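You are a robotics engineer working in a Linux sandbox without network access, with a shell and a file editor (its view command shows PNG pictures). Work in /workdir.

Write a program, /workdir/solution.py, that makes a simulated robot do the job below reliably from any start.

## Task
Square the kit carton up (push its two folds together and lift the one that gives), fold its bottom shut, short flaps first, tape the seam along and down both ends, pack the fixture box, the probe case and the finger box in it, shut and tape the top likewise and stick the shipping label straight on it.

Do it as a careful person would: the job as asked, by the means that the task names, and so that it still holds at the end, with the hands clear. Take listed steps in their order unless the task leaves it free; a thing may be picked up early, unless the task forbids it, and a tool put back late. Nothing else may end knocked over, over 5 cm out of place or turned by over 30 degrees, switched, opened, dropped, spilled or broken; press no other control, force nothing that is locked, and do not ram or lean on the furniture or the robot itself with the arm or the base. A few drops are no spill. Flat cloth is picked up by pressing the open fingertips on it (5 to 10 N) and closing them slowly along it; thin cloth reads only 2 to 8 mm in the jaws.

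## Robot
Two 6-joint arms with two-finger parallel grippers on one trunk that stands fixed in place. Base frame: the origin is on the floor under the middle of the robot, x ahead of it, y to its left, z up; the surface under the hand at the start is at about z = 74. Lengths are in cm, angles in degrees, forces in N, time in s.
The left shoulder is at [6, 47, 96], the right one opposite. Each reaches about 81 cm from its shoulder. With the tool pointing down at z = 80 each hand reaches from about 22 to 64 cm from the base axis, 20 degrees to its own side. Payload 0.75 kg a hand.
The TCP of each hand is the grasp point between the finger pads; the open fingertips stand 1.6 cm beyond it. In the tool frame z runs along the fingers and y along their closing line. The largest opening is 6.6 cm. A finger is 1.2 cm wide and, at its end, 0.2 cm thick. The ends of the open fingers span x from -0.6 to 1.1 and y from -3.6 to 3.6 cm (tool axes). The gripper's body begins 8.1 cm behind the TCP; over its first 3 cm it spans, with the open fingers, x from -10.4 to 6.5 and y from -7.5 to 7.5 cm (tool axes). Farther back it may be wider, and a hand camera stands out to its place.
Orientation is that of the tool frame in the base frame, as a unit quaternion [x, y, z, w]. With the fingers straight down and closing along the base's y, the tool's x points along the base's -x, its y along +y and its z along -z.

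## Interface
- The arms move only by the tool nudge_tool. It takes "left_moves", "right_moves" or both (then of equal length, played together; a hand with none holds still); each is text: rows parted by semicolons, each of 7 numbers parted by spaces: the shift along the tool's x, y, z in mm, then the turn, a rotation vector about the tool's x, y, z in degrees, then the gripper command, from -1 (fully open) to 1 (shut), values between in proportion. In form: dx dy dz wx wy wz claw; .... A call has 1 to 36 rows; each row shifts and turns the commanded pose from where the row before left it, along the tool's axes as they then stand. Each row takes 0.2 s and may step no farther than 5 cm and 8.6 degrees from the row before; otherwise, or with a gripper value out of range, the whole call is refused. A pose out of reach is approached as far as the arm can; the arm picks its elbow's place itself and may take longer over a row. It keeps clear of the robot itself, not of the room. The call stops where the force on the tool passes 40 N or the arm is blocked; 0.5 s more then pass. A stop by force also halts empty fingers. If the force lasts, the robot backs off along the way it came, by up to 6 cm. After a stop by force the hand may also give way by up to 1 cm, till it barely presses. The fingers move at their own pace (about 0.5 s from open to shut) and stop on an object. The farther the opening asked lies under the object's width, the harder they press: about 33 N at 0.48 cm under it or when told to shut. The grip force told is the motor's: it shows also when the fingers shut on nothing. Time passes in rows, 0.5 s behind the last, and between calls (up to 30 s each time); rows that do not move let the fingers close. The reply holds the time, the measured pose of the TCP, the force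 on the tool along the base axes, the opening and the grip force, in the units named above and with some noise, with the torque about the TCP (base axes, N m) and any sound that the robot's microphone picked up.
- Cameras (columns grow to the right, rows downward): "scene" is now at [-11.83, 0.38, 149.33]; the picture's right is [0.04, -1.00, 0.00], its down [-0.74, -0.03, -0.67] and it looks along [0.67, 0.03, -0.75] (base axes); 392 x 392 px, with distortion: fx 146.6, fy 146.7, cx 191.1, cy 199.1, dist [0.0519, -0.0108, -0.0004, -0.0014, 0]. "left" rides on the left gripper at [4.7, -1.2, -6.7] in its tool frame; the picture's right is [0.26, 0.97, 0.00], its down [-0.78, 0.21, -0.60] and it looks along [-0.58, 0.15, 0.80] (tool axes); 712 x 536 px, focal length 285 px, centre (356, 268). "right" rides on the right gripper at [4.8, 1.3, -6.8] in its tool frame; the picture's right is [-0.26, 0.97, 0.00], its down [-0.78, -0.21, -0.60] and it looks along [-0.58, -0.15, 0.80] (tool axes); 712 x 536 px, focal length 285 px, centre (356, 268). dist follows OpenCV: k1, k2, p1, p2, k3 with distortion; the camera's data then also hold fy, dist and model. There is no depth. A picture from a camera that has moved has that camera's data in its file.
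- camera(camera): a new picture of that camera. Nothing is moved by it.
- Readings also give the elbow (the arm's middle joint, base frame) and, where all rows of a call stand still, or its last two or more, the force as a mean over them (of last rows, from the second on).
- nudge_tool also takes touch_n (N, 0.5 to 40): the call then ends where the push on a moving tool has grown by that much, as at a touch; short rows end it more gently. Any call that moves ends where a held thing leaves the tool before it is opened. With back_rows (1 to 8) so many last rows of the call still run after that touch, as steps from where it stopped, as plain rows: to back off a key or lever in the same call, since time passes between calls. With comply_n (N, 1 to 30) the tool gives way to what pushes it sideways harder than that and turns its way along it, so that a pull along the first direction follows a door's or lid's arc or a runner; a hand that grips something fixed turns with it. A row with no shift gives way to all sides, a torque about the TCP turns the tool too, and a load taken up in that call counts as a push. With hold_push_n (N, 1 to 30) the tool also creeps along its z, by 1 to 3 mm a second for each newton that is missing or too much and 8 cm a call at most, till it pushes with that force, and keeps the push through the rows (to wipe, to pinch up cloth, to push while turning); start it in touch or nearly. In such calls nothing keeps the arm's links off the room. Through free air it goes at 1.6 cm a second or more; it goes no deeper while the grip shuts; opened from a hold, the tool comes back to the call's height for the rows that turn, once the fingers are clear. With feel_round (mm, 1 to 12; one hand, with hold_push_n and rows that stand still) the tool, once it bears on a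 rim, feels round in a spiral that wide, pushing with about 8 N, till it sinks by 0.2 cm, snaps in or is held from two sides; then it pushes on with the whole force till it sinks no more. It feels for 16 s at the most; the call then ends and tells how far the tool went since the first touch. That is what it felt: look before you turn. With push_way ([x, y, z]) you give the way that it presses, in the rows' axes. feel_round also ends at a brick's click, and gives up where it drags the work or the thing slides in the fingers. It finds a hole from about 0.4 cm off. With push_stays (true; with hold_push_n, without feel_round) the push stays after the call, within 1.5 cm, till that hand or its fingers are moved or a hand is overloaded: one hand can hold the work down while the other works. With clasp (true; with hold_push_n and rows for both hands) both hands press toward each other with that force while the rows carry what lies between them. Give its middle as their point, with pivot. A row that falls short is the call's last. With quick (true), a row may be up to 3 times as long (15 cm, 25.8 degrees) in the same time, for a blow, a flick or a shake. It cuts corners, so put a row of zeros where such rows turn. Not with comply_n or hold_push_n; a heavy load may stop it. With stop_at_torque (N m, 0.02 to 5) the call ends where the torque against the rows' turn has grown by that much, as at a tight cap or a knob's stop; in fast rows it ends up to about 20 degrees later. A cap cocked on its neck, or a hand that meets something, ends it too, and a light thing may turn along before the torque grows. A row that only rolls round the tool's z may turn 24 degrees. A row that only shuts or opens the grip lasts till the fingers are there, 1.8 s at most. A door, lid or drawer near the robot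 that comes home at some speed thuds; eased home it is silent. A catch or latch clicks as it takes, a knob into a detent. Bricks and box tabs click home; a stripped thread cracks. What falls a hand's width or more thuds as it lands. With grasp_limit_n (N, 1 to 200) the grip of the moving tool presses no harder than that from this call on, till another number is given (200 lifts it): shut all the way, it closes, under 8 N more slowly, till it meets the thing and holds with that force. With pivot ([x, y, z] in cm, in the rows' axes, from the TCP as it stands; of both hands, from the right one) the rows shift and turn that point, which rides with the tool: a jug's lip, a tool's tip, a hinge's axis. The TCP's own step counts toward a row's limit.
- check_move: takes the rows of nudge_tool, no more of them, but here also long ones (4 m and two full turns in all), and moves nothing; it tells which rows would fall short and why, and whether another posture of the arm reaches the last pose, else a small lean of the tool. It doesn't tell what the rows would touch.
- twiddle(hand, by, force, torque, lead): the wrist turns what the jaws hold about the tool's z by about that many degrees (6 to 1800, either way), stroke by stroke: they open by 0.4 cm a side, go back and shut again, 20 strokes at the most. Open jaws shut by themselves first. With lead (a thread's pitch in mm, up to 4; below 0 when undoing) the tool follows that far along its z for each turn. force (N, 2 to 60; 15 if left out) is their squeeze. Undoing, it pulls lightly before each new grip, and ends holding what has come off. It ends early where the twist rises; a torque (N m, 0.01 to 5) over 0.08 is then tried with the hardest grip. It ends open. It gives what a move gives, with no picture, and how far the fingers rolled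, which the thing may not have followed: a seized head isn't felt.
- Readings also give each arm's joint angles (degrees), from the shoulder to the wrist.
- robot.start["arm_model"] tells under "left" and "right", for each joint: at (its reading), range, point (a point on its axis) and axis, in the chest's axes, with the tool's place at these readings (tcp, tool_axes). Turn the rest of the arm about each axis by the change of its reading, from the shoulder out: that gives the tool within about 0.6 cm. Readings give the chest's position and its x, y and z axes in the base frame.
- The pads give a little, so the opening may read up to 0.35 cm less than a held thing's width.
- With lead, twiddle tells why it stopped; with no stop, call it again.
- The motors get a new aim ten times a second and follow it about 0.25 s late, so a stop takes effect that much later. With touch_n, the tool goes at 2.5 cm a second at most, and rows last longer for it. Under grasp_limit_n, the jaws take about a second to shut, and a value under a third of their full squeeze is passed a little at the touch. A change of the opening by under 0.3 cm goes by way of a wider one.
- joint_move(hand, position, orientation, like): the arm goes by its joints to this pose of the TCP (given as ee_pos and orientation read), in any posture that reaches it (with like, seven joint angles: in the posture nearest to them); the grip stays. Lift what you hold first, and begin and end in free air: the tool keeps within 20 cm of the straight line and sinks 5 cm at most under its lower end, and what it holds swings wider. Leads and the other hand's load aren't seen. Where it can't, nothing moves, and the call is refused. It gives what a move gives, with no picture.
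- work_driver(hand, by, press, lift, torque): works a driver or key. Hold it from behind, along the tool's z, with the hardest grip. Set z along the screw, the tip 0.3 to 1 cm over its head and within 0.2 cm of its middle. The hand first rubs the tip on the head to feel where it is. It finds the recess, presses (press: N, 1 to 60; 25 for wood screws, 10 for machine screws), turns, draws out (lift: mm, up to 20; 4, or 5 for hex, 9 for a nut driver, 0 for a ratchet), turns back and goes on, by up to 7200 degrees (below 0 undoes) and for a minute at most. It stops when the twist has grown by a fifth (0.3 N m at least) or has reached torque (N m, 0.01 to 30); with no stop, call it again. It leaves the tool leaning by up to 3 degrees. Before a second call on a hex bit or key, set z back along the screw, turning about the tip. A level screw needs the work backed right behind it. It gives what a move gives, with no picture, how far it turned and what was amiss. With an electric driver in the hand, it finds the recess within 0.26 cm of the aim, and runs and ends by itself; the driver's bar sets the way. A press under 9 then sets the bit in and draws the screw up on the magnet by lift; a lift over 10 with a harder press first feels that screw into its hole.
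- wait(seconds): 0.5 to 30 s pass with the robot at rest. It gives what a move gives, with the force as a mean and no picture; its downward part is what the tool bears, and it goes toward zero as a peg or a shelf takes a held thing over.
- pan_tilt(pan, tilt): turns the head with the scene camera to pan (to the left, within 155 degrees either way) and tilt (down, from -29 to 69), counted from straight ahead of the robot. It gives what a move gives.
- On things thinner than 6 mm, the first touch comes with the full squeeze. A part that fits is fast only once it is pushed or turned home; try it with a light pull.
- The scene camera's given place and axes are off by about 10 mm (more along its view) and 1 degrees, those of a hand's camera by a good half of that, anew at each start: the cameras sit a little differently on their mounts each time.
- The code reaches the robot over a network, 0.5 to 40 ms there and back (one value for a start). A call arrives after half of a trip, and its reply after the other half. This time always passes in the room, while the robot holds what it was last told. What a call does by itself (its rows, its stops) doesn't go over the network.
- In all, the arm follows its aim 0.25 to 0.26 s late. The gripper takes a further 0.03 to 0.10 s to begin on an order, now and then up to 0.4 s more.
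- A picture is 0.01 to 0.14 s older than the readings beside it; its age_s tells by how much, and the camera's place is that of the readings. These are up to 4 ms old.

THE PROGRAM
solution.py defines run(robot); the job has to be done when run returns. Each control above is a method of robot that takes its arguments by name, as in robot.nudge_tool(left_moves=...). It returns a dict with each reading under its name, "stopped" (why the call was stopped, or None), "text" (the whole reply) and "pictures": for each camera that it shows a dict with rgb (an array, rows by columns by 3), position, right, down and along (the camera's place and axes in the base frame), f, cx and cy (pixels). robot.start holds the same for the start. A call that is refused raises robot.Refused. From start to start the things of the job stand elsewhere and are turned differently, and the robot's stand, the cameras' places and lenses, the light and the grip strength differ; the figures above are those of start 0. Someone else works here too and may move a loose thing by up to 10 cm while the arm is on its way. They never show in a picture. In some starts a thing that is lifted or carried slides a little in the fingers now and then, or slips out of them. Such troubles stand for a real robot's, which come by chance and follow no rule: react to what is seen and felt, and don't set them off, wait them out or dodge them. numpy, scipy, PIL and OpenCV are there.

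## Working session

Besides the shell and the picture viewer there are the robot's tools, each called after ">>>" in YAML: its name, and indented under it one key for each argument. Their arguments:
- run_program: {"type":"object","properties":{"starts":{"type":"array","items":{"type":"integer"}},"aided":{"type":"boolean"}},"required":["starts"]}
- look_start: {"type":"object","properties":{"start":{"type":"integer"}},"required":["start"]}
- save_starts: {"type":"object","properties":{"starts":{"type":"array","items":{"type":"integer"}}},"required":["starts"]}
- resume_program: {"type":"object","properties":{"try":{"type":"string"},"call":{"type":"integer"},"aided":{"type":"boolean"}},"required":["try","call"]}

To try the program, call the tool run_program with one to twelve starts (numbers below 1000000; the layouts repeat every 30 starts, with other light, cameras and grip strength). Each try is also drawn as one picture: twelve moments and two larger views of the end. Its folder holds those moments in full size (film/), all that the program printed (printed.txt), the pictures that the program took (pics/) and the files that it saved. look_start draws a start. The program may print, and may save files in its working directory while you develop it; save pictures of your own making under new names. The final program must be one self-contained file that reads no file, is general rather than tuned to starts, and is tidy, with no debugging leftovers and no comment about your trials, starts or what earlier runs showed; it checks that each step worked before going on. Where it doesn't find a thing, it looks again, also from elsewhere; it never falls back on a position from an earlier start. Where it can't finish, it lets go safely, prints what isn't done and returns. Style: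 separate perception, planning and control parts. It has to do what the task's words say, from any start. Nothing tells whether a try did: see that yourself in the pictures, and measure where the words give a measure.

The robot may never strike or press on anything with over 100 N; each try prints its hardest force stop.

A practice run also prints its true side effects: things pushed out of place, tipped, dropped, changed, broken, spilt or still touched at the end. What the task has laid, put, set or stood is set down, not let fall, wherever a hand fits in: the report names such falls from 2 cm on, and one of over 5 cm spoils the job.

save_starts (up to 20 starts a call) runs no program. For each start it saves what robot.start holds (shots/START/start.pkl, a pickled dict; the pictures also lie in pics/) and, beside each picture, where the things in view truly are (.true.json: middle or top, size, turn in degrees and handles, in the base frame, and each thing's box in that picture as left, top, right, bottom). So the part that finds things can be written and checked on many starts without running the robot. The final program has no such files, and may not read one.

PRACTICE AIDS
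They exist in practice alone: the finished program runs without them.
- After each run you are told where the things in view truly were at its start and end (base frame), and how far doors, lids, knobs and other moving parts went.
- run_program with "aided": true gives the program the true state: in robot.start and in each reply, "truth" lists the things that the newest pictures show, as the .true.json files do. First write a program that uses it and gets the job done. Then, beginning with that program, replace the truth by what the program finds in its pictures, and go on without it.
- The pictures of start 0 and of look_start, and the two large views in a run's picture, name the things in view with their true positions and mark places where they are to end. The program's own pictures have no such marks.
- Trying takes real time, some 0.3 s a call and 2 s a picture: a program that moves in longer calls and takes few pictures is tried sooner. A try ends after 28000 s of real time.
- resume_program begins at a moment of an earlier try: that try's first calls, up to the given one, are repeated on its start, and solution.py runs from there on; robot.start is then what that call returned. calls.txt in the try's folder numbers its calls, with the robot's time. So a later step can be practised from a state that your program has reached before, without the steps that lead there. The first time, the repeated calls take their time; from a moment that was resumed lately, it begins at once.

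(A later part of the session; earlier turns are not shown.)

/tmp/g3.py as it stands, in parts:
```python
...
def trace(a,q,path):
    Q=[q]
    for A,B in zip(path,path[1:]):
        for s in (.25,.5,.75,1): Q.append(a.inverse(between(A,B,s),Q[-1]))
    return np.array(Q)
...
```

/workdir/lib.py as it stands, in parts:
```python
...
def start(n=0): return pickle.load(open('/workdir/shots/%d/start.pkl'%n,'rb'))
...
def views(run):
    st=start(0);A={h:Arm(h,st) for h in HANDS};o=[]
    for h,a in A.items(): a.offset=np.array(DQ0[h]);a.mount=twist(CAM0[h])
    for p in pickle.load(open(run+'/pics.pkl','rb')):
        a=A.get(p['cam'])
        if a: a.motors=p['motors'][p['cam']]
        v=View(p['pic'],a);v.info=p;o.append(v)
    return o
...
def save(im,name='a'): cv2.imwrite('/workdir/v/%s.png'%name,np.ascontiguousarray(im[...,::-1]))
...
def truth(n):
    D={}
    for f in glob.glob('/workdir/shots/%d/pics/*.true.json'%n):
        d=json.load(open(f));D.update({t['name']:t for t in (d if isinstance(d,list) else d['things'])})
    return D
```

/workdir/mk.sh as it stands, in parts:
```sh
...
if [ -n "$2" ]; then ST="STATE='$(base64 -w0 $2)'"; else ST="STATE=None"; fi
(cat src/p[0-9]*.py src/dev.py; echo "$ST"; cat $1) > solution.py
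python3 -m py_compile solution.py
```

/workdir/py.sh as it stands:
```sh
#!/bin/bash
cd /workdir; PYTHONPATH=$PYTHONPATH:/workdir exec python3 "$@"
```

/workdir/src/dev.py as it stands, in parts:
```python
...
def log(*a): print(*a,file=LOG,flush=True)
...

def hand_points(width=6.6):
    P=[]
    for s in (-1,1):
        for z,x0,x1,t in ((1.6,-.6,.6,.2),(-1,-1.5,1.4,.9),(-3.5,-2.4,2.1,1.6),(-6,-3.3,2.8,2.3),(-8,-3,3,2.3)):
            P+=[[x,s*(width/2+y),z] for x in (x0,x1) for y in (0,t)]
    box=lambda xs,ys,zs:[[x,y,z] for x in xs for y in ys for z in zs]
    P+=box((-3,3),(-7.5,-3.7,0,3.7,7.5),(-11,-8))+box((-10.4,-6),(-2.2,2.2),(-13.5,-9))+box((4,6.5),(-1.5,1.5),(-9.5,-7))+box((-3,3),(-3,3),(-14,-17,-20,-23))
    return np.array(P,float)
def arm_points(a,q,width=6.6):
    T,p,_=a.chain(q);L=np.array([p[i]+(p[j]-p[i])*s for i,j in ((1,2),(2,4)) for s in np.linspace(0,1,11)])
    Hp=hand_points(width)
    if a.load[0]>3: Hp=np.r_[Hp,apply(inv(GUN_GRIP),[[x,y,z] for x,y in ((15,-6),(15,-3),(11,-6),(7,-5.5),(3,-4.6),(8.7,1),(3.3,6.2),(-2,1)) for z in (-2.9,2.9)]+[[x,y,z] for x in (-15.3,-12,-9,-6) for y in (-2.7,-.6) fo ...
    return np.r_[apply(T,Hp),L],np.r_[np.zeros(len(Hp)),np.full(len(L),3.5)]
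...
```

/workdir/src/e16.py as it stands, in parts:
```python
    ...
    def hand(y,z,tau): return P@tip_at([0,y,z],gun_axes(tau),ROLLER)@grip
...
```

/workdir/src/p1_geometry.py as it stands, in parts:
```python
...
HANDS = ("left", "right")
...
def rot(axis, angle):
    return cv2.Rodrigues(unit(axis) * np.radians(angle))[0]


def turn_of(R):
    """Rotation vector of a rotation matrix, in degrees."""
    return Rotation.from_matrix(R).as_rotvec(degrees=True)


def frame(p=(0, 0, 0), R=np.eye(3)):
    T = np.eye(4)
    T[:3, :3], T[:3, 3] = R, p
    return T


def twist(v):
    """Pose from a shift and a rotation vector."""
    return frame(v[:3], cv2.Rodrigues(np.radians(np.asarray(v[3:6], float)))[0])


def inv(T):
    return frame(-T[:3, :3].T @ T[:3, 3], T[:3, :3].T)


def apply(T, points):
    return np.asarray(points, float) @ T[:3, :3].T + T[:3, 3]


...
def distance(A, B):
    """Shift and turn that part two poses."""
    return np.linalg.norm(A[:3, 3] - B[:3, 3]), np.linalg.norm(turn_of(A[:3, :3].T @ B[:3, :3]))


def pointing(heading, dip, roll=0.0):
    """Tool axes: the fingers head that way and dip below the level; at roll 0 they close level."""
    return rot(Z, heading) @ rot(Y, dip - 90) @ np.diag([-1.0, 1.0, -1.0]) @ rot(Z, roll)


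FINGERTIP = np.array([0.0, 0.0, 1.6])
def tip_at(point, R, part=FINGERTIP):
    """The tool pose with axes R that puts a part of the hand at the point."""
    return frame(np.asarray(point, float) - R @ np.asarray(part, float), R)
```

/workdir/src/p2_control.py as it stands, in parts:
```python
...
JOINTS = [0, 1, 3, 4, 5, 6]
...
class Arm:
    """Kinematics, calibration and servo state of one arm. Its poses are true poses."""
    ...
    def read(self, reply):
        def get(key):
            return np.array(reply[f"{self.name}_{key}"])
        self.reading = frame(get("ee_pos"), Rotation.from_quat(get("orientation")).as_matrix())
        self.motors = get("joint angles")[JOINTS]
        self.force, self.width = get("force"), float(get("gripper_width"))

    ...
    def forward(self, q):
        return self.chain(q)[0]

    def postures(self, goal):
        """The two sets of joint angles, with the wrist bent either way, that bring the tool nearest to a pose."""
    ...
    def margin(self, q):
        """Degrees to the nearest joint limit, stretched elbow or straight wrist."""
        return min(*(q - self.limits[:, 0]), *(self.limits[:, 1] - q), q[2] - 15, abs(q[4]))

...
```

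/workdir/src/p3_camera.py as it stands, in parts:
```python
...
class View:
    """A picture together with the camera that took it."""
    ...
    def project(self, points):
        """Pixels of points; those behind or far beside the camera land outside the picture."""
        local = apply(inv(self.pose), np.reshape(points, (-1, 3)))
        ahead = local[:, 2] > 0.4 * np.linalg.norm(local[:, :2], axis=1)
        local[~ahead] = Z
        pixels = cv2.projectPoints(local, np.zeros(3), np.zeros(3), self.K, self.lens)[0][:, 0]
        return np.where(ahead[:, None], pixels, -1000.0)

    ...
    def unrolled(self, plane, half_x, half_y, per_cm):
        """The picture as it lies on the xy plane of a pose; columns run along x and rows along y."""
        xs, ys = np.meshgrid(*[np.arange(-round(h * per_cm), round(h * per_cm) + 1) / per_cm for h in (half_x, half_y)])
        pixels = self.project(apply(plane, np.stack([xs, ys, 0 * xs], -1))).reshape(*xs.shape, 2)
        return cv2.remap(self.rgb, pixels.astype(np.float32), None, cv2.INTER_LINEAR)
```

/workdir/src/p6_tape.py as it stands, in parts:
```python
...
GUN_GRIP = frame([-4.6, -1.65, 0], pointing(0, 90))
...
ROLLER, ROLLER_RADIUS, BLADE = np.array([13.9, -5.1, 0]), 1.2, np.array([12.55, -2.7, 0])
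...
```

View /workdir/v/a.png

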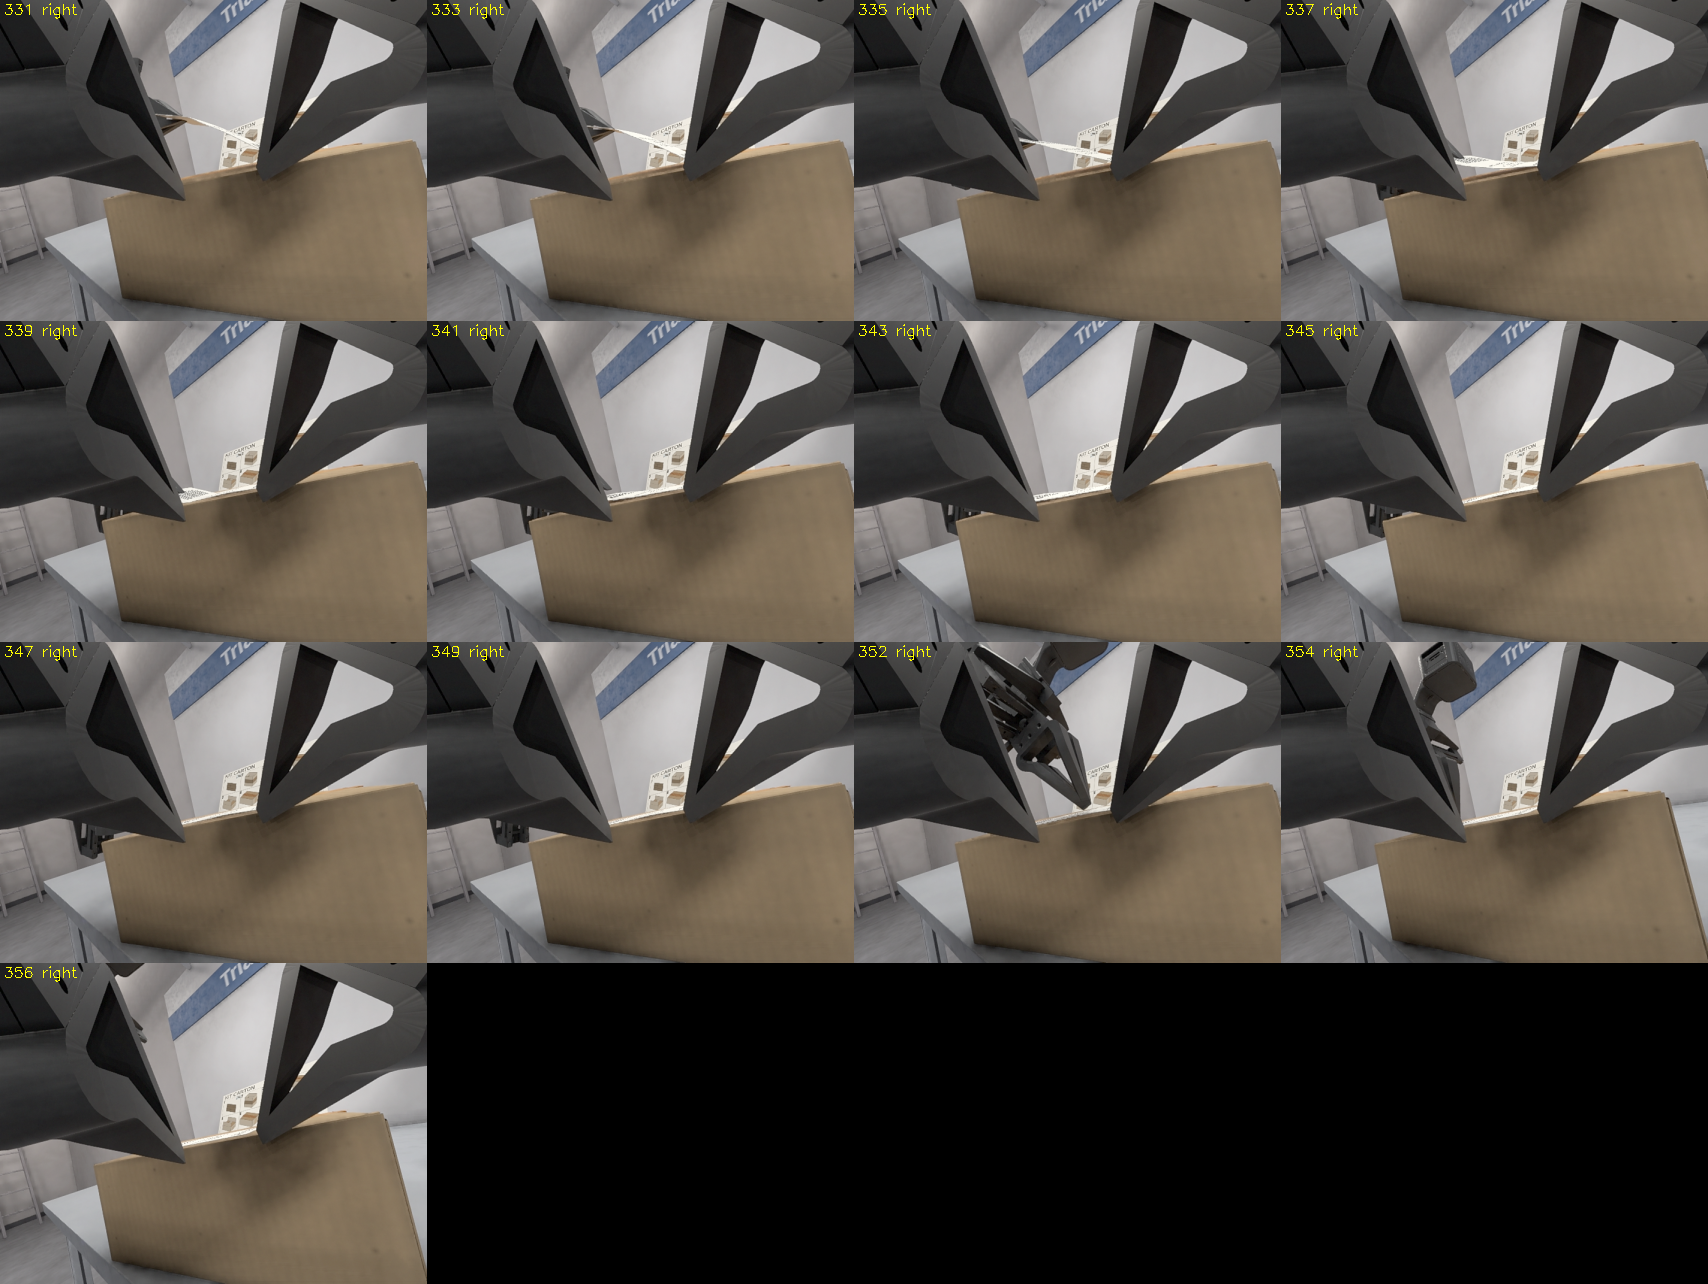

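```bash
cd /workdir
cat src/vis0.py; cat /tmp/cal.py; cat /tmp/cal2.py; cat src/e3.py | head -40; ls runs/005_start0 runs/005_start0/pics
```

```text
from scipy.optimize import least_squares
def cam_frame(p): return frame(p['position'],Rot.from_matrix(np.c_[p['right'],p['down'],p['along']]).as_matrix())
def rays(p,uv):
    uv=np.asarray(uv,float).reshape(-1,2)
    if 'dist' in p:
        K=np.array([[p['f'],0,p['cx']],[0,p.get('fy',p['f']),p['cy']],[0,0,1]])
        xy=cv2.undistortPoints(uv[:,None],K,np.asarray(p['dist'],float))[:,0]
    else: xy=(uv-[p['cx'],p['cy']])/p['f']
    d=np.c_[xy,np.ones(len(xy))]; return d/np.linalg.norm(d,axis=1)[:,None]
def project(p,C,P):
    d=apply(inv(C),np.atleast_2d(P)); xy=d[:,:2]/np.maximum(d[:,2:],1e-3)
    if 'dist' in p:
        k1,k2,p1,p2,k3=p['dist'];r2=np.minimum((xy**2).sum(1,keepdims=True),4);x,y=xy[:,:1],xy[:,1:]
        xy=xy*(1+k1*r2+k2*r2**2+k3*r2**3)+np.c_[2*p1*x*y+p2*(r2+2*x*x),p1*(r2+2*y*y)+2*p2*x*y]
    return xy*[p['f'],p.get('fy',p['f'])]+[p['cx'],p['cy']]
def twist(v): return frame(v[:3],Rot.from_rotvec(np.radians(v[3:6])).as_matrix())
EDGES=[(a,b,3-a-b,sa,sb) for a,b in ((0,1),(1,2),(2,0)) for sa in(-1,1) for sb in(-1,1)]
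EA=np.array([np.eye(3)[a]*sa for a,b,c,sa,sb in EDGES]);EB=np.array([np.eye(3)[b]*sb for a,b,c,sa,sb in EDGES]);EC=np.cross(EA,EB)
def outline_gap(Ts,halves,C,D):
    """signed angle from rays D (camera frame) to each box's outline: array boxes x rays"""
    B=inv(C)@Ts; R=B[:,:3,:3]; eye=-np.einsum('nji,nj->ni',R,B[:,:3,3])
    fa=eye@EA.T>halves@abs(EA).T; fb=eye@EB.T>halves@abs(EB).T
    n=np.cross((EA+EB)*halves[:,None]-eye[:,None],EC)
    n*=np.sign((n*(EA+EB)).sum(-1))[...,None]/np.linalg.norm(n,axis=-1,keepdims=True)
    g=np.einsum('nij,nej->nei',R,n)@D.T
    return np.where((fa!=fb)[...,None],g,-1).max(1)
def draw_boxes(im,p,C,Ts,halves,col=(0,255,0),k=1):
    for T,h in zip(Ts,halves):
        for a,b,c in zip(EA,EB,EC):
            P=apply(T,((a+b)+np.linspace(-1,1,12)[:,None]*c)*h); ok=apply(inv(C),P)[:,2]>1
            if ok.sum()>1: cv2.polylines(im,[np.clip((project(p,C,P[ok])+.5)*k*16-8,-1e6,1e6).astype(np.int32)],False,col,1,cv2.LINE_AA,4)
LEN,WID,TH=24.,17.,.35
def carton(T,skew,flaps=None,hl=5.05,hs=4.7,fl=8.5,slot=.3):
    """T: frame at middle of the front wall; x to the left end, y toward the back wall (when square), z to the top."""
    flaps=flaps or {}
    u=np.array([np.cos(np.radians(skew)),np.sin(np.radians(skew)),0])*[-1,1,1]
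    Ts=[];H=[]
    for name,mid,along,half,h in (('f',np.zeros(3),X,LEN/2,hl),('b',u*WID,-X,LEN/2,hl),('l',X*LEN/2+u*WID/2,u,WID/2,hs),('r',-X*LEN/2+u*WID/2,-u,WID/2,hs)):
        W=T@frame(mid,np.c_[along,np.cross(Z,along),Z])
        Ts.append(W);H.append([half,TH/2,h])
        for end,s in (('b',-1),('t',1)):
            Ts.append(W@frame(Z*s*h,rot(X,-s*flaps.get(name+end,0)))@frame(Z*s*fl/2));H.append([half-slot,TH/2,fl/2])
    return np.array(Ts),np.array(H)
exec(open('src/base0.py').read());exec(open('src/vis0.py').read())
import sys
L=pickle.load(open(sys.argv[1]+'/log.pkl','rb'))
T={t['name']:t for t in L['start']['truth']}
def masks(rgb):
    f=cv2.GaussianBlur(rgb.astype(np.float32),(0,0),.7)+4
    r,g,b=f[...,0],f[...,1],f[...,2]; v=f.max(2)
    a=np.log(r/g);c=np.log(g/b)
    return dict(card=(a+c>.28)&(a<.42)&(a>.08)&(c>.12)&(v>45),blue=(a+c<-.55)&(v>50),orange=(a>.45)&(c>.35)&(v>70)),v
def contour(p,m,v,C,Ts,H):
    n,lab,st,_=cv2.connectedComponentsWithStats(cv2.morphologyEx(m.astype(np.uint8),cv2.MORPH_OPEN,np.ones((3,3))))
    keep=np.zeros(m.shape,np.uint8)
    for i in range(1,n):
        if st[i,4]<150: continue
        yy,xx=np.nonzero(lab==i);k=slice(None,None,max(1,len(yy)//200))
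        if (outline_gap(Ts,H,C,rays(p,np.c_[xx[k],yy[k]])).min(0)<.04).mean()>.7: keep[lab==i]=1
    cs,_=cv2.findContours(cv2.morphologyEx(keep,cv2.MORPH_CLOSE,np.ones((11,11))),cv2.RETR_EXTERNAL,cv2.CHAIN_APPROX_NONE)
    if not cs: return np.zeros((0,2))
    P=np.vstack(cs)[:,0]; dark=cv2.dilate(cv2.morphologyEx((v<55).astype(np.uint8),cv2.MORPH_OPEN,np.ones((7,7))),np.ones((13,13)))
    ok=(dark[P[:,1],P[:,0]]==0)&(P.min(1)>3)&(P[:,0]<m.shape[1]-4)&(P[:,1]<m.shape[0]-4)
    return P[ok][::3]
c=T['kit carton']; Tc=frame([*c['centre'][:2],74.175],rot(Z,c['yaw']+90)@np.c_[Y,Z,X])
def models(g):
    M={'card':carton(Tc,2.,hl=g[0],hs=g[1],fl=g[2],slot=g[3])}
    Ts,H=M['card']; Ts[3:9,2,3]+=g[4]; Ts[6:9,2,3]-=0*g[4]
    for k,n in (('blue','fixture box'),('orange','probe case')):
        t=T[n];M[k]=(frame(t['centre'],rot(Z,t['yaw']))[None],np.array([t['size']])/2)
    return M
g=np.array([5.05,4.7,8.5,.3,.35])
M=models(g);obs=[];ims=[]
for e in L['log']:
    if e['cam']=='scene': continue
    p=e['pic'];C0=cam_frame(p);ms,v=masks(p['rgb'])
    P={k:contour(p,ms[k],v,C0,*M[k]) for k in M};D={k:rays(p,P[k]) for k in P if len(P[k])>5}
    res=lambda x,M=M,C0=C0,D=D:np.concatenate([outline_gap(*M[k],C0@twist(x),D[k]).min(0)*285+.5 for k in D]+[x/3])
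    x=np.zeros(6)
    for fs in (8,3,1): x=least_squares(res,x,loss='cauchy',f_scale=fs).x
    obs.append([e,res,x,C0,P])
for it in range(3):
    r=least_squares(lambda g:(lambda M:np.concatenate([o[1](o[2],M) for o in obs]))(models(g)),g,loss='cauchy',f_scale=.7);g=r.x;M=models(g)
    for o in obs: o[2]=least_squares(lambda x:o[1](x,M),o[2],loss='cauchy',f_scale=.7).x
print('geom',g)
out=[]
for e,res,x,C0,P in obs:
    h=e['cam'];Tt=frame(e['r'][h+'_ee_pos'],Rot.from_quat(e['r'][h+'_orientation']).as_matrix())
    Tr=C0@twist(x)@inv(C0)@Tt
    out.append(dict(h=h,q=np.array(e['r'][h+'_joint angles'])[Kin.IDX],T=Tt,C0=C0,C=C0@twist(x),res=np.median(abs(res(x,M))),F=e['r'][h+'_force']))
    if len(out)%4==0: print(h[0],out[-1]['q'].round(),'dp',Tr[:3,3]-Tt[:3,3],'drot(tool)',Rot.from_matrix(Tt[:3,:3].T@Tr[:3,:3]).as_rotvec(degrees=True),'res %.2f'%out[-1]['res'])
    im=e['pic']['rgb'][:,:,::-1].copy()
    for k in M:
        draw_boxes(im,e['pic'],C0@twist(x),*M[k])
        for q in P[k].astype(int): im[q[1],q[0]]=(0,0,255)
    ims.append(im[::-1,::-1])
pickle.dump(dict(obs=out,model=L['start']['arm_model']),open(sys.argv[1]+'/cal.pkl','wb'))
cv2.imwrite('v/a.png',np.vstack([np.hstack([ims[1],ims[7]]),np.hstack([ims[25],ims[33]])]))
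exec(open('src/base0.py').read());exec(open('src/vis0.py').read())
import sys
def grav(K,q):
    T,p,a=K.chain(q)
    com=[(p[1]+p[2])/2,(p[2]+p[4])/2,T[:3,3]+T[:3,:3]@[-.5,0,-12]];m=[.8,.7,.8];first=[1,2,5]
    tau=np.zeros(6)
    for c,mm,f in zip(com,m,first):
        for j in range(f+1): tau[j]+=np.cross(c-p[j],[0,0,-9.81*mm])@a[j]/100
    return tau
for run in sys.argv[1:]:
  D=pickle.load(open(run+'/cal.pkl','rb'))
  for h in ('right','left'):
    K=Kin(D['model'][h],np.array([0,0,96.]));O=[o for o in D['obs'] if o['h']==h]
    print(run,h,'fk err',np.max([gap(K.fk(o['q']),o['T']) for o in O],0))
    for o in O: o['tau']=grav(K,o['q'])
    def res(x,mode):
        r=[]
        for o in O:
            dq=x[:6].copy()
            if mode>=1: dq+=np.r_[0,x[12:14],x[14],x[15],0]*o['tau']
            if mode>=2: dq+=np.r_[0,0,0,x[16],x[17],0]*np.tanh(o['tau']/.05)
            Tt=K.fk(o['q']+dq)@inv(K.fk(o['q']))@o['T']
            C=Tt@inv(o['T'])@o['C0']@twist(x[6:12]); E=inv(C)@o['C']
            r.append(np.r_[E[:3,3]*2,Rot.from_matrix(E[:3,:3]).as_rotvec(degrees=True)])
        return np.r_[np.ravel(r),x[:6]*.03,x[6:12]*.2,x[12:]*.01]
    for mode in (0,1,2):
        s=least_squares(res,np.zeros(18),args=(mode,),loss='cauchy',f_scale=.3)
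        r=s.fun[:-18].reshape(-1,6)/[2,2,2,1,1,1]
        print('  mode',mode,'dq',s.x[:6],'cam',s.x[6:12],'k',s.x[12:],'med',np.median(abs(r),0))
def run(robot):
    b=Bot(robot,DQ0,MODEL0,STATE)
    rng=np.random.default_rng(2);data=[]
    b.move(left=frame([40,35,100],aim(0,90)))
    h='right';K=b.K[h]
    for p,R in (([30,-20,74],aim(45,80)),([32,-5,74],aim(45,50))):
        G=tip(np.add(p,[0,0,10]),R)
        b.r=robot.joint_move(hand=h,position=[float(v) for v in G[:3,3]],orientation=[float(v) for v in Rot.from_matrix(R).as_quat()]);b.sent[h]=G;b.cmd[h]=b.pose(h)
        log(b.r['text'][-300:]);log('jm',b.read(h)[:3,3]-G[:3,3],gap(b.read(h),G))
        b.move(right=tip(np.add(p,[0,0,1]),R),gr=1,step=1)
        b.move(right=tip(np.add(p,[0,0,-1.2]),R),step=.3)
        q0,_=K.ik(b.sent[h],b.q(h))
        for k in range(24):
            d=np.zeros(6);d[k//4]=[1,0,-1,0][k%4]*[1.5,.5,.7,2,1.5,4][k//4]
            B=K.fk(q0+d);D=inv(b.sent[h])@B;b.sent[h]=B
            row=' '.join('%.3f'%v for v in [*D[:3,3]*10,*Rot.from_matrix(D[:3,:3]).as_rotvec(degrees=True),1])
            b.r=robot.nudge_tool(right_moves=row+'; 0 0 0 0 0 0 1'*4)
            q=K.ik(b.read(h),b.q(h))[0]
            data.append((q0+d,q,b.r.get('right_mean force'),b.r['right_torque']))
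            if k%2==0: log(k,q0+d-q,b.r.get('right_mean force'),b.r['right_torque'],b.read(h)[:3,3],b.r['stopped'])
        b.move(right=tip(np.add(p,[0,0,10]),R),step=1)
    pickle.dump(data,open('d.pkl','wb'))
runs/005_start0:
cal.pkl
calls.txt
film
film.png
log.pkl
pics
printed.txt
solution.py

runs/005_start0/pics:
000_left.json
000_left.png
000_right.json
000_right.png
000_scene.json
000_scene.png
003_right.json
003_right.png
006_right.json
006_right.png
008_right.json
008_right.png
010_right.json
010_right.png
011_scene.json
011_scene.png
013_right.json
013_right.png
016_right.json
016_right.png
018_right.json
018_right.png
021_right.json
021_right.png
022_scene.json
022_scene.png
024_right.json
024_right.png
027_right.json
027_right.png
029_right.json
029_right.png
032_right.json
032_right.png
033_scene.json
033_scene.png
035_right.json
035_right.png
038_right.json
038_right.png
040_right.json
040_right.png
042_right.json
042_right.png
043_scene.json
043_scene.png
045_right.json
045_right.png
047_right.json
047_right.png
050_right.json
050_right.png
052_right.json
052_right.png
053_scene.json
053_scene.png
055_right.json
055_right.png
058_right.json
058_right.png
062_left.json
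062_left.png
064_left.json
064_left.png
067_left.json
067_left.png
069_left.json
069_left.png
070_scene.json
070_scene.png
072_left.json
072_left.png
075_left.json
075_left.png
077_left.json
077_left.png
080_left.json
080_left.png
081_scene.json
081_scene.png
083_left.json
083_left.png
085_left.json
085_left.png
088_left.json
088_left.png
090_left.json
090_left.png
091_scene.json
091_scene.png
093_left.json
093_left.png
096_left.json
096_left.png
098_left.json
098_left.png
100_left.json
100_left.png
101_scene.json
101_scene.png
103_left.json
103_left.png
105_left.json
105_left.png
108_left.json
108_left.png
110_left.json
110_left.png
111_scene.json
111_scene.png
113_left.json
113_left.png
115_left.json
115_left.png
```

```bash
cd /workdir && cat > /tmp/t.py <<'E'
from lib import *
ims=[]
for n in range(0,30,2):
    st=start(n);p=st['pictures']
    ims.append(np.hstack([cv2.resize(np.ascontiguousarray(np.rot90(p[h]['rgb'],2)),(213,160),interpolation=cv2.INTER_AREA) for h in HANDS]+[cv2.resize(p['scene']['rgb'][110:270,116:276],(160,160))]))
save(np.vstack([np.hstack(ims[i:i+3]) for i in range(0,15,3)]))
for n in range(0,30,3):
    st=start(n);print(n,st['left_ee_pos'],st['right_ee_pos'],st['chest position'],st['head pan, tilt'],st['pictures']['scene']['position'],st['pictures']['left']['f'])
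E
./py.sh /tmp/t.py
```

```text
0 [36.71, 25.18, 97.51] [33.97, -9.41, 97.3] [-0.03, 0.0, 96.0] [2.5, 48.2] [-11.83   0.38 149.33] 285.0
3 [35.4, 22.25, 99.15] [34.39, -7.68, 100.35] [-0.01, -0.01, 95.99] [-0.2, 52.1] [-12.27  -0.04 148.75] 285.0
6 [37.73, 17.94, 99.14] [26.72, -11.16, 107.67] [-0.0, -0.0, 96.02] [-2.8, 47.3] [-11.75  -0.44 149.47] 285.0
9 [41.45, 37.64, 103.02] [35.03, -2.85, 100.69] [0.01, -0.01, 95.97] [-3.9, 45.1] [-11.53  -0.62 149.82] 285.0
12 [32.43, 14.16, 100.98] [27.46, -8.96, 105.86] [-0.01, 0.01, 95.99] [-3.8, 50.1] [-12.06  -0.57 149.04] 285.0
15 [43.97, 29.47, 98.53] [34.88, -3.99, 97.63] [-0.01, 0.01, 96.0] [2.2, 53.5] [-12.45   0.32 148.53] 285.0
18 [37.04, 28.37, 104.4] [33.7, -10.1, 98.38] [0.01, 0.01, 96.0] [1.7, 49.7] [-12.     0.25 149.1 ] 285.0
21 [41.88, 26.08, 98.28] [27.59, -8.57, 107.61] [-0.01, 0.0, 96.01] [1.1, 52.4] [-12.31   0.16 148.71] 285.0
24 [43.81, 38.41, 104.89] [34.98, -2.79, 95.1] [0.01, -0.0, 96.01] [3.9, 45.9] [-11.41   0.63 149.46] 285.0
27 [38.58, 37.76, 100.38] [28.31, -5.47, 106.91] [0.02, 0.01, 96.01] [0.3, 42.6] [-11.27   0.05 150.22] 285.0
```

View /workdir/v/a.png

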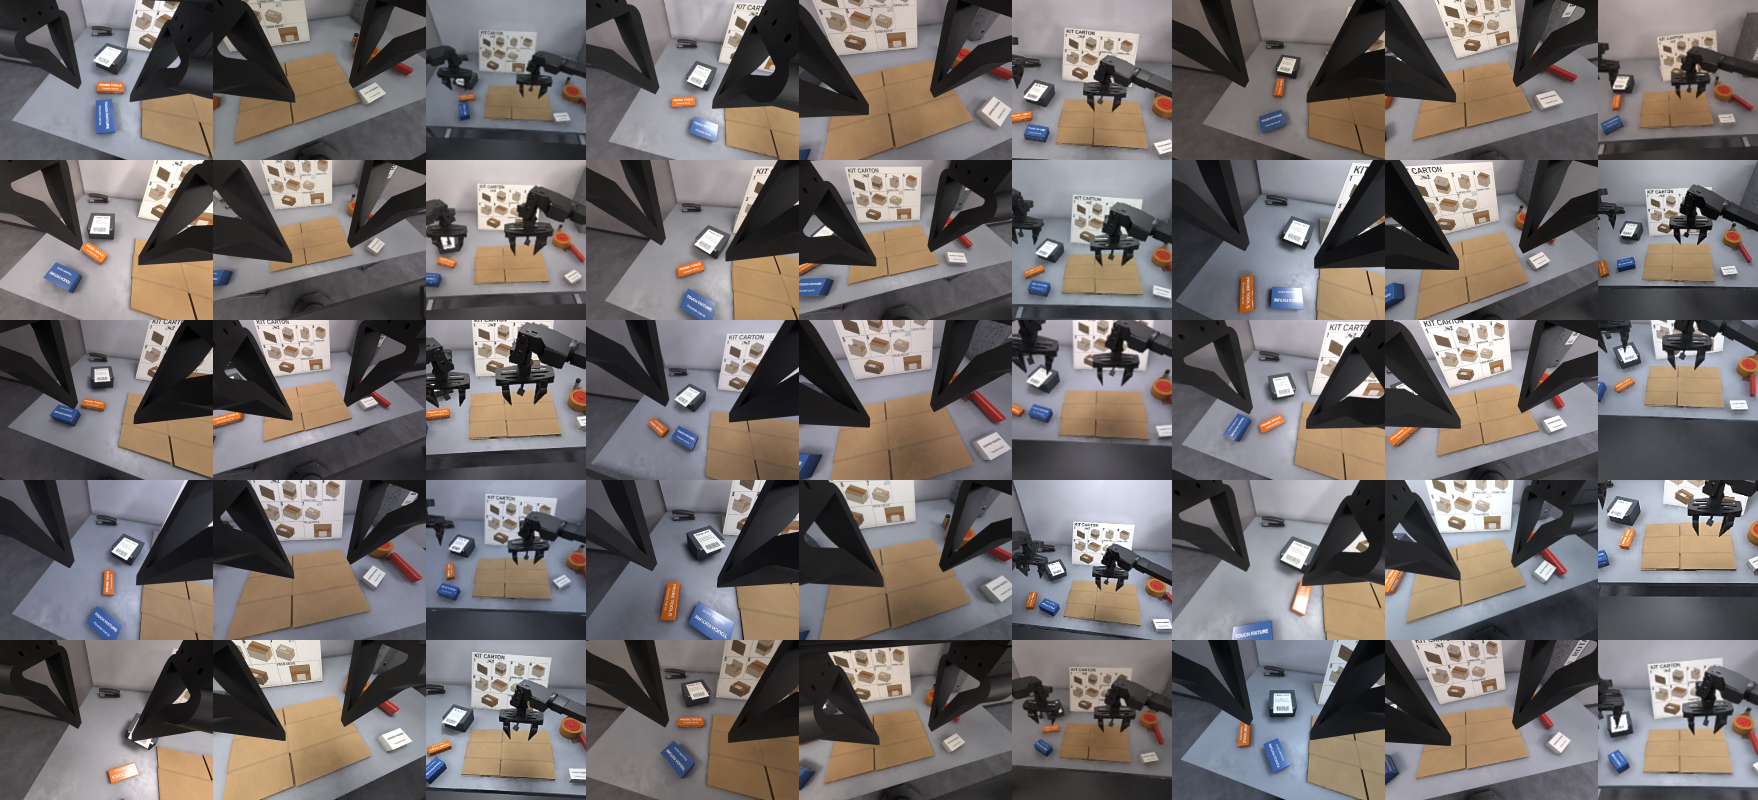

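```bash
cd /workdir && cat > /tmp/t.py <<'E'
from lib import *
def ref(v):
    im=v.unrolled(frame([46,0,74]),16,44,1).reshape(-1,3).astype(float)+1
    ch=np.log(im[:,0]/im[:,2]);b=im.mean(1);ok=(ch<.12)&(ch>-.45)&(b>45)
    return np.median(im[ok],0) if ok.sum()>20 else None,ok.sum()
for run in ('runs/051_start0','runs/054_start0','runs/056_start0'):
    print([(v.info['cam'][0],ref(v)[0].astype(int).tolist() if ref(v)[0] is not None else None) for v in views(run) if v.info['cam']!='scene'][:8])
L=pickle.load(open('runs/005_start1/log.pkl','rb'))
print([(e['cam'][0],ref(View(e['pic']))[0].astype(int).tolist()) for e in L['log'][::3]])
for n in range(0,30,2):
    st=start(n);D=truth(n);o='%2d'%n
    for c in ('right','left','scene'):
        v=View(st['pictures'][c]);r,k=ref(v);o+=' | %s'%r.astype(int)
        t=D['kit carton'];p=v.unrolled(frame(t['centre'],rot(Z,t['yaw'])),8,8,1).reshape(-1,3).astype(float)+1;p=p[(p[:,0]>p[:,2]*1.25)&(p[:,0]>50)]
        if len(p)>10: q=np.median(p,0)/r;o+=' a%.2f c%.2f v%.2f'%(np.log(q[0]/q[1]),np.log(q[1]/q[2]),q.mean())
    print(o)
E
./py.sh /tmp/t.py
```

```text
[('l', [52, 52, 56]), ('r', [134, 135, 137]), ('l', [158, 164, 179])]
[('l', [159, 165, 177]), ('l', [162, 168, 181]), ('r', [150, 152, 154]), ('l', [146, 151, 164]), ('l', [151, 156, 169]), ('l', [146, 151, 165]), ('l', [120, 124, 137])]
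[('r', [159, 161, 163]), ('r', [161, 163, 165]), ('r', [151, 152, 155]), ('r', [154, 156, 158]), ('r', [150, 152, 154]), ('r', [152, 154, 156]), ('r', [160, 162, 164]), ('r', [162, 164, 166])]
[('r', [142, 153, 172]), ('r', [127, 137, 154]), ('r', [127, 136, 153]), ('s', [152, 154, 168]), ('r', [143, 154, 174]), ('r', [132, 141, 159]), ('r', [129, 138, 156]), ('r', [127, 136, 154]), ('s', [152, 154, 167]), ('l', [122, 121, 133]), ('l', [141, 140, 150]), ('l', [144, 143, 155]), ('s', [152, 154, 168]), ('l', [155, 153, 165]), ('l', [156, 155, 168]), ('l', [142, 142, 153]), ('l', [151, 152, 164]), ('s', [131, 131, 141])]
 0 | [126 128 131] a0.24 c0.37 v0.86 | [155 161 174] a0.23 c0.36 v0.86 | [112 119 129] a0.24 c0.36 v0.93
 2 | [142 140 146] a0.22 c0.37 v0.87 | [159 161 169] a0.22 c0.37 v0.85 | [149 146 152] a0.22 c0.36 v0.90
 4 | [139 136 138] a0.24 c0.35 v0.94 | [124 117 116] a0.22 c0.39 v0.87 | [130 122 123] a0.22 c0.38 v0.92
 6 | [145 143 145] a0.22 c0.35 v0.93 | [177 171 174] a0.21 c0.36 v0.90 | [158 154 156] a0.21 c0.36 v0.92
 8 | [153 151 156] a0.21 c0.37 v0.91 | [157 154 158] a0.21 c0.37 v0.93 | [138 147 156] a0.21 c0.36 v0.97
10 | [154 154 161] a0.21 c0.37 v0.89 | [152 159 174] a0.22 c0.36 v0.96 | [142 148 158] a0.22 c0.35 v0.96
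12 | [161 159 169] a0.21 c0.35 v0.95 | [140 140 149] a0.22 c0.35 v0.99 | [154 155 165] a0.20 c0.35 v1.01
14 | [150 148 160] a0.22 c0.35 v0.82 | [139 142 158] a0.22 c0.36 v0.88 | [153 152 165] a0.21 c0.35 v0.89
16 | [162 162 173] a0.21 c0.36 v0.94 | [156 157 169] a0.21 c0.35 v0.94 | [152 159 174] a0.20 c0.35 v0.95
18 | [134 138 154] a0.24 c0.36 v0.87 | [137 143 163] a0.23 c0.36 v0.94 | [120 129 148] a0.24 c0.36 v0.94
20 | [126 131 142] a0.24 c0.37 v0.89 | [136 142 157] a0.23 c0.37 v0.95 | [150 157 171] a0.21 c0.35 v0.94
22 | [150 161 175] a0.21 c0.35 v1.01 | [168 172 181] a0.21 c0.36 v0.90 | [168 175 187] a0.21 c0.33 v0.96
24 | [160 163 169] a0.20 c0.35 v0.99 | [178 173 177] a0.21 c0.34 v0.95 | [151 158 170] a0.20 c0.34 v0.98
26 | [137 134 134] a0.24 c0.35 v0.87 | [119 114 115] a0.24 c0.37 v0.83 | [115 110 112] a0.25 c0.38 v0.88
28 | [158 158 169] a0.22 c0.35 v0.86 | [136 151 173] a0.21 c0.36 v0.91 | [165 170 183] a0.20 c0.34 v0.94
```

```bash
cd /workdir && cat >> lib.py <<'E'
def ref(v):
    im=v.unrolled(frame([46,0,74]),16,44,1).reshape(-1,3).astype(float)+1
    ch=np.log(im[:,0]/im[:,2]);b=im.mean(1);ok=(ch<.16)&(ch>-.4)&(b>60)
    return np.median(im[ok],0)
E
cat > /tmp/t.py <<'E'
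from lib import *
import matplotlib
E
python3 /tmp/t.py 2>&1 | tail -1
cat > /tmp/t.py <<'E'
from lib import *
st=start(0);W={c:ref(View(st['pictures'][c])) for c in st['pictures']}
pick=[('runs/051_start0',1),('runs/054_start0',2),('runs/050_start0',0),('runs/054_start0',0)]
Vs=[[v for v in views(r) if v.info['cam']!='scene'][i] for r,i in pick];Ws=[W[v.info['cam']] for v in Vs]
for n,c in ((12,'left'),(22,'left'),(24,'left'),(8,'right')):
    v=View(start(n)['pictures'][c]);Vs.append(v);Ws.append(ref(v))
rows=[]
for v,w in zip(Vs,Ws):
    f=(cv2.GaussianBlur(v.rgb.astype(np.float32),(0,0),.8)+3)/(w+3);a=np.log(f[...,0]/f[...,1]);c=np.log(f[...,1]/f[...,2]);b=f.max(2)
    o=np.zeros(v.rgb.shape,np.uint8)+128
    o[b<.45]=0
    o[(b>1.18)&(abs(a+c)<.3)]=255
    o[(a+c>.3)&(c>.15)&(b>.15)]=(150,110,50)
    o[(a>.27)&(c>.55)&(b>.3)]=(255,255,0)
    o[(a>.5)&(c>.35)&(b>.3)]=(255,128,0)
    o[(a>.5)&(c<.35)&(b>.3)]=(255,0,0)
    o[(a+c<-.4)&(b>.3)]=(0,0,255)
    rows.append(cv2.resize(np.hstack([np.rot90(v.rgb,2),np.rot90(o,2)]),None,fx=.6,fy=.6,interpolation=cv2.INTER_AREA))
save(np.vstack([np.hstack(rows[i:i+2]) for i in range(0,8,2)]))
E
./py.sh /tmp/t.py
```

```text
ModuleNotFoundError: No module named 'matplotlib'
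```

View /workdir/v/a.png

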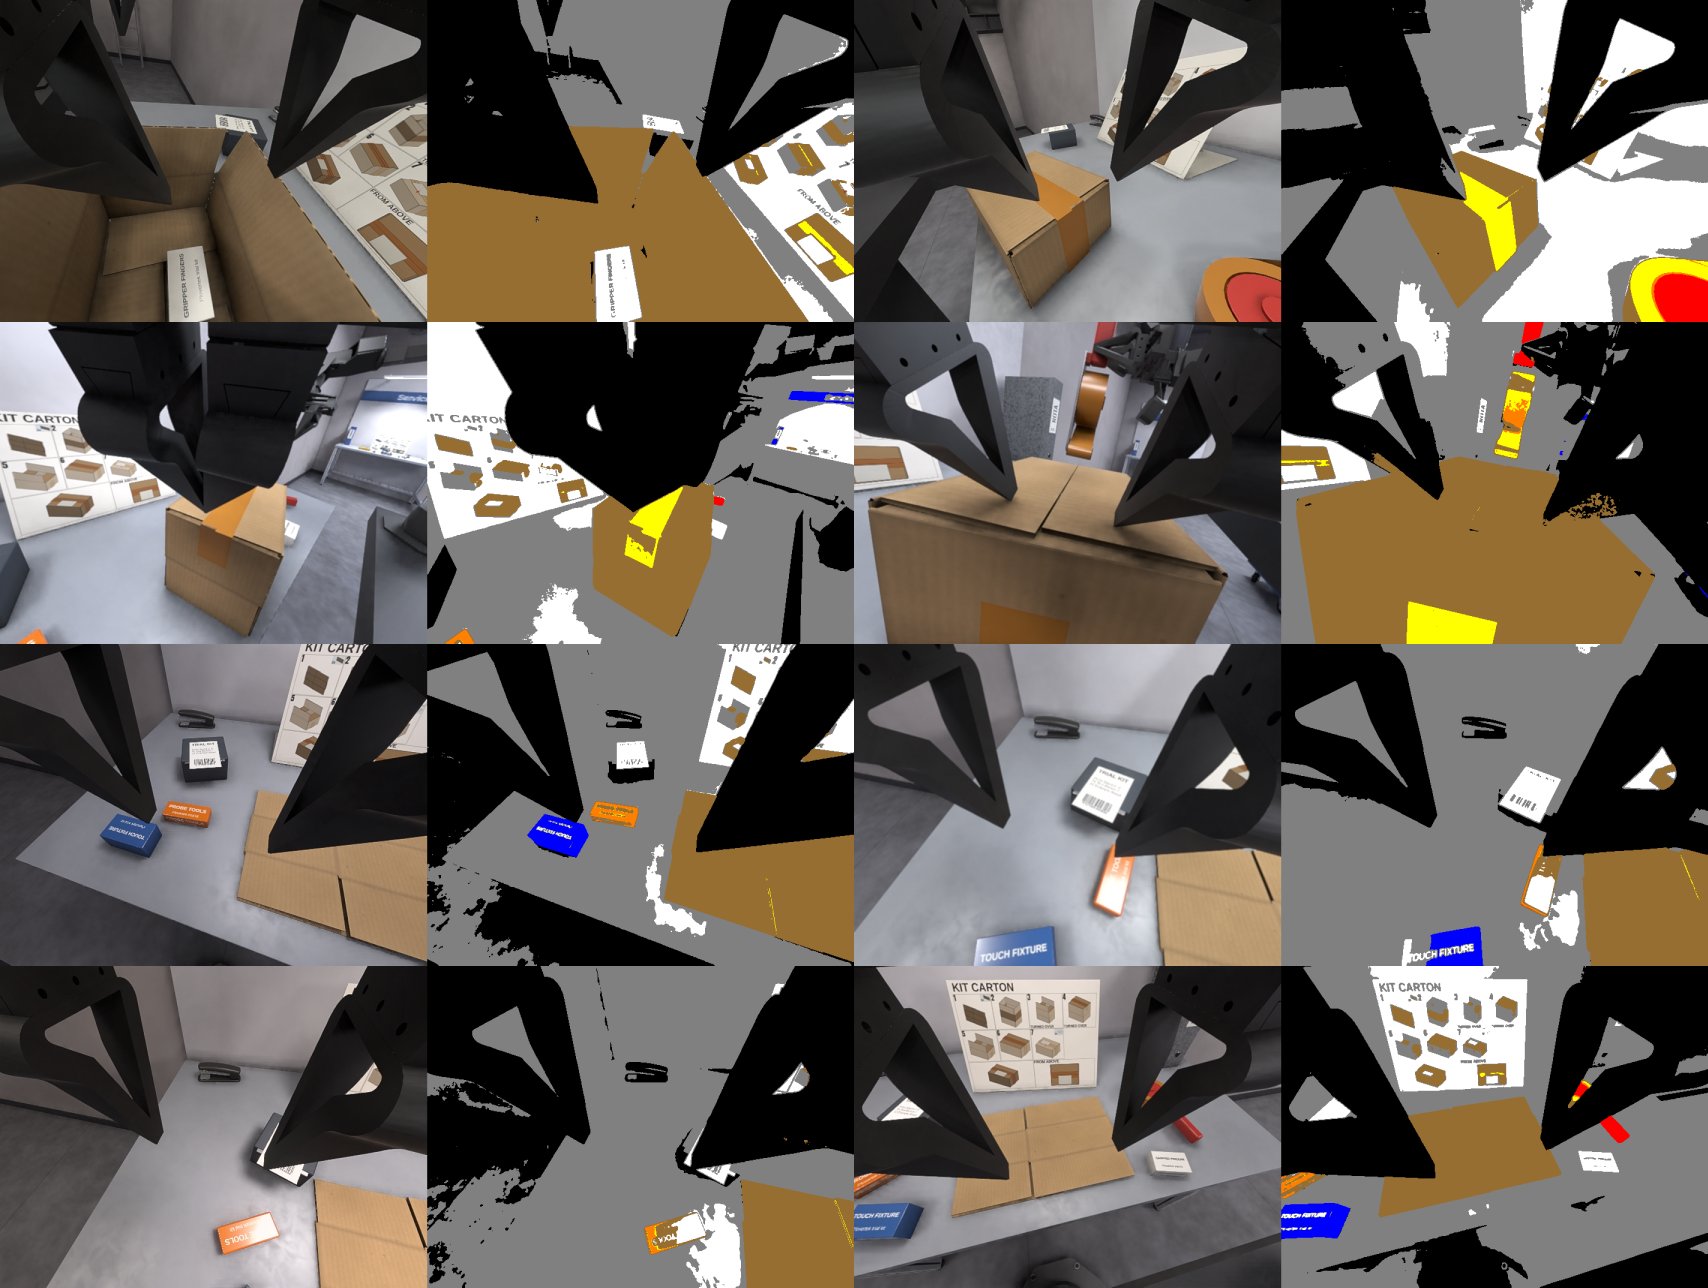

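```bash
cd /workdir
cat > /tmp/design.py <<'E'
from lib import *
import sys
st=start(0);rng=np.random.default_rng(1)
A={h:Arm(h,st) for h in HANDS}
FM={};TC={};V0={}
for h in HANDS:
    d=np.mean([start(n)['pictures'][h]['rgb'].max(2)<55 for n in range(0,30,2)],0)>.6
    d[:150]=0
    FM[h]=cv2.dilate(cv2.morphologyEx(d.astype(np.uint8),cv2.MORPH_OPEN,np.ones((9,9))),np.ones((25,25)))>0
    V0[h]=View(st['pictures'][h]);TC[h]=inv(A[h].reading)@V0[h].given
s=np.linspace(-1,1,15);E=[];Tn=[]
for sg in (-1,1):
    E+=[[sg*13.5,20.5*t,0.8] for t in s];Tn+=[Y]*15;E+=[[13.5*t,sg*20.5,.8] for t in s[::2]];Tn+=[X]*8
E=np.array(E);Tn=np.array(Tn)
CART=[frame([44,-5,74]),frame([39,-9,74],rot(Z,-15)),frame([50,0,74],rot(Z,-5))]
def exec_dev():
    src=open('src/dev.py').read();a=src.index('def hand_points');b=src.index('def arm_points');exec(src[a:b],globals())
exec_dev();HP=hand_points()
def info(h,q,C):
    a=A[h];v=V0[h];C0=a.forward(q)@TC[h];v.pose=C0;P=apply(C,E);u=v.project(P);t=v.project(P+.1*Tn@C[:3,:3].T)-u
    ok=(u>8).all(1)&(u[:,0]<704)&(u[:,1]<528);ok[ok]&=~FM[h][u[ok,1].astype(int),u[ok,0].astype(int)]
    if ok.sum()<14: return None
    n=(t[ok]/np.linalg.norm(t[ok],axis=1)[:,None])@[[0,1],[-1,0]];J=[]
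    for e in np.eye(6)*.01: v.pose=C0@twist(e);J.append(((v.project(P[ok])-u[ok])*n).sum(1)/.01)
    J=np.array(J).T;I=J.T@J/1.2**2
    I=np.linalg.inv(np.linalg.inv(I+1e-6*np.eye(6))+np.diag([.07]*3+[.1]*3)**2)
    G=np.zeros((6,27));o=12*(h=='right');d=lambda T:np.r_[(inv(C0)@T)[:3,3],turn_of((inv(C0)@T)[:3,:3])]/.01
    for j,e in enumerate(np.eye(6)*.01): G[:,o+j]=d(a.forward(q+e)@TC[h]);G[j,o+6+j]=1
    for j,e in enumerate(np.eye(6)[[0,1,5]]*.01): G[:,24+j]=d(C@twist(-e)@inv(C)@C0)
    return G.T@I@G
T=[]
for r in ('050','053','054','055','031','041'):
    for rec in pickle.load(open('runs/%s_start0/servo.pkl'%r,'rb')):
        h=rec[0];q=np.array(rec[4])[JOINTS];a=A[h];pt=apply(inv(GUN_GRIP),ROLLER) if rec[8][0]>3 else FINGERTIP
        if np.linalg.norm(rec[7])<1 and rec[2][2]>85: continue
        G=np.zeros((3,27));G[:,12*(h=='right'):][:,:6]=np.array([(apply(a.forward(q+e),pt)-apply(a.forward(q),pt))/.01 for e in np.eye(6)*.01]).T;T.append(G)
T=np.array(T);W=np.einsum('nij,nik->jk',T,T)/len(T)
P0=np.diag(1/np.array(([3]*6+[.4,.4,1,.5,.5,.5])*2+[9,9,9])**2)
def cands(h,flip):
    a=A[h];o=[]
    while len(o)<500:
        R=pointing(rng.uniform(-130,60)*a.side,rng.uniform(35,125),rng.uniform(-45,45));p=[rng.uniform(22,56),a.side*rng.uniform(-22,38),rng.uniform(88,112)]
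        P=frame(p,R);q=a.postures(P)[int(flip and rng.random()<.5)]
        if a.margin(q)<18 or distance(a.forward(q),P)[0]>.1 or abs(q[3])>75: continue
        H=apply(P,HP)
        if H[:,2].min()<87 or H[:,0].max()>59 or H[:,0].min()<14: continue
        I=[info(h,q,C) for C in CART]
        if all(i is not None for i in I): o.append((h,q,np.array(I)))
    return o
def cost(I): return np.sqrt(np.mean([np.trace(W@np.linalg.inv(i+P0)) for i in I]))
for flip in (0,):
  Cn={h:cands(h,flip) for h in HANDS}
  for k in (4,6,8):
    S=[Cn[h][i] for h in HANDS for i in range(k)]
    for it in range(3):
        for i in range(2*k):
            B=sum(s[2] for j,s in enumerate(S) if j!=i);S[i]=min(Cn[S[i][0]],key=lambda c:cost(B+c[2]))
    print('flip',flip,'k',k,'rms tip',cost(sum(s[2] for s in S)))
    if k==6:
        for s in S: print(s[0],s[1].round(),A[s[0]].forward(s[1])[:3,3].round())
        print(np.sqrt(np.diag(np.linalg.inv(sum(s[2] for s in S)[0]+P0))))
E
time ./py.sh /tmp/design.py
```

```text
flip 0 k 4 rms tip 0.20458305742081934
flip 0 k 6 rms tip 0.16669531632020324
left [ 41.  51.  43.  27.  61. -17.] [50. -2. 92.]
left [30. 36. 70. 34. 85. 49.] [43. 13. 92.]
left [ 30. -29. 143.  23.  21. -34.] [33. 28. 99.]
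left [  14.    4.  140.   69.   58. -125.] [29. 25. 89.]
left [ 46.  43.  44. -14.  98. -73.] [46. 12. 96.]
left [ 73.  40.  49. -24.  94.  81.] [29. -1. 97.]
right [ 14. -29. 154.  63.  46. -66.] [ 25. -29.  95.]
right [ 73.  39.  60. -43.  74. 115.] [35.  3. 96.]
right [ 34.  43.  54.  -7.  91. -51.] [ 50. -20.  91.]
right [ 33.  42.  36.  36. 103. 110.] [ 44.  -9. 104.]
right [ 42. -14. 125. -28.  73. -84.] [ 31. -36.  98.]
right [  33.   11.  118.   74.   47. -134.] [ 34. -12.  94.]
[0.1  0.16 0.19 0.07 0.1  0.51 0.09 0.09 0.09 0.12 0.31 0.4  0.09 0.16 0.18 0.08 0.09 0.5  0.09 0.07 0.08 0.1  0.31 0.4  0.09 0.09 0.12]
flip 0 k 8 rms tip 0.14725406521604778
real	0m11.138s
user	0m11.144s
sys	0m0.132s
```

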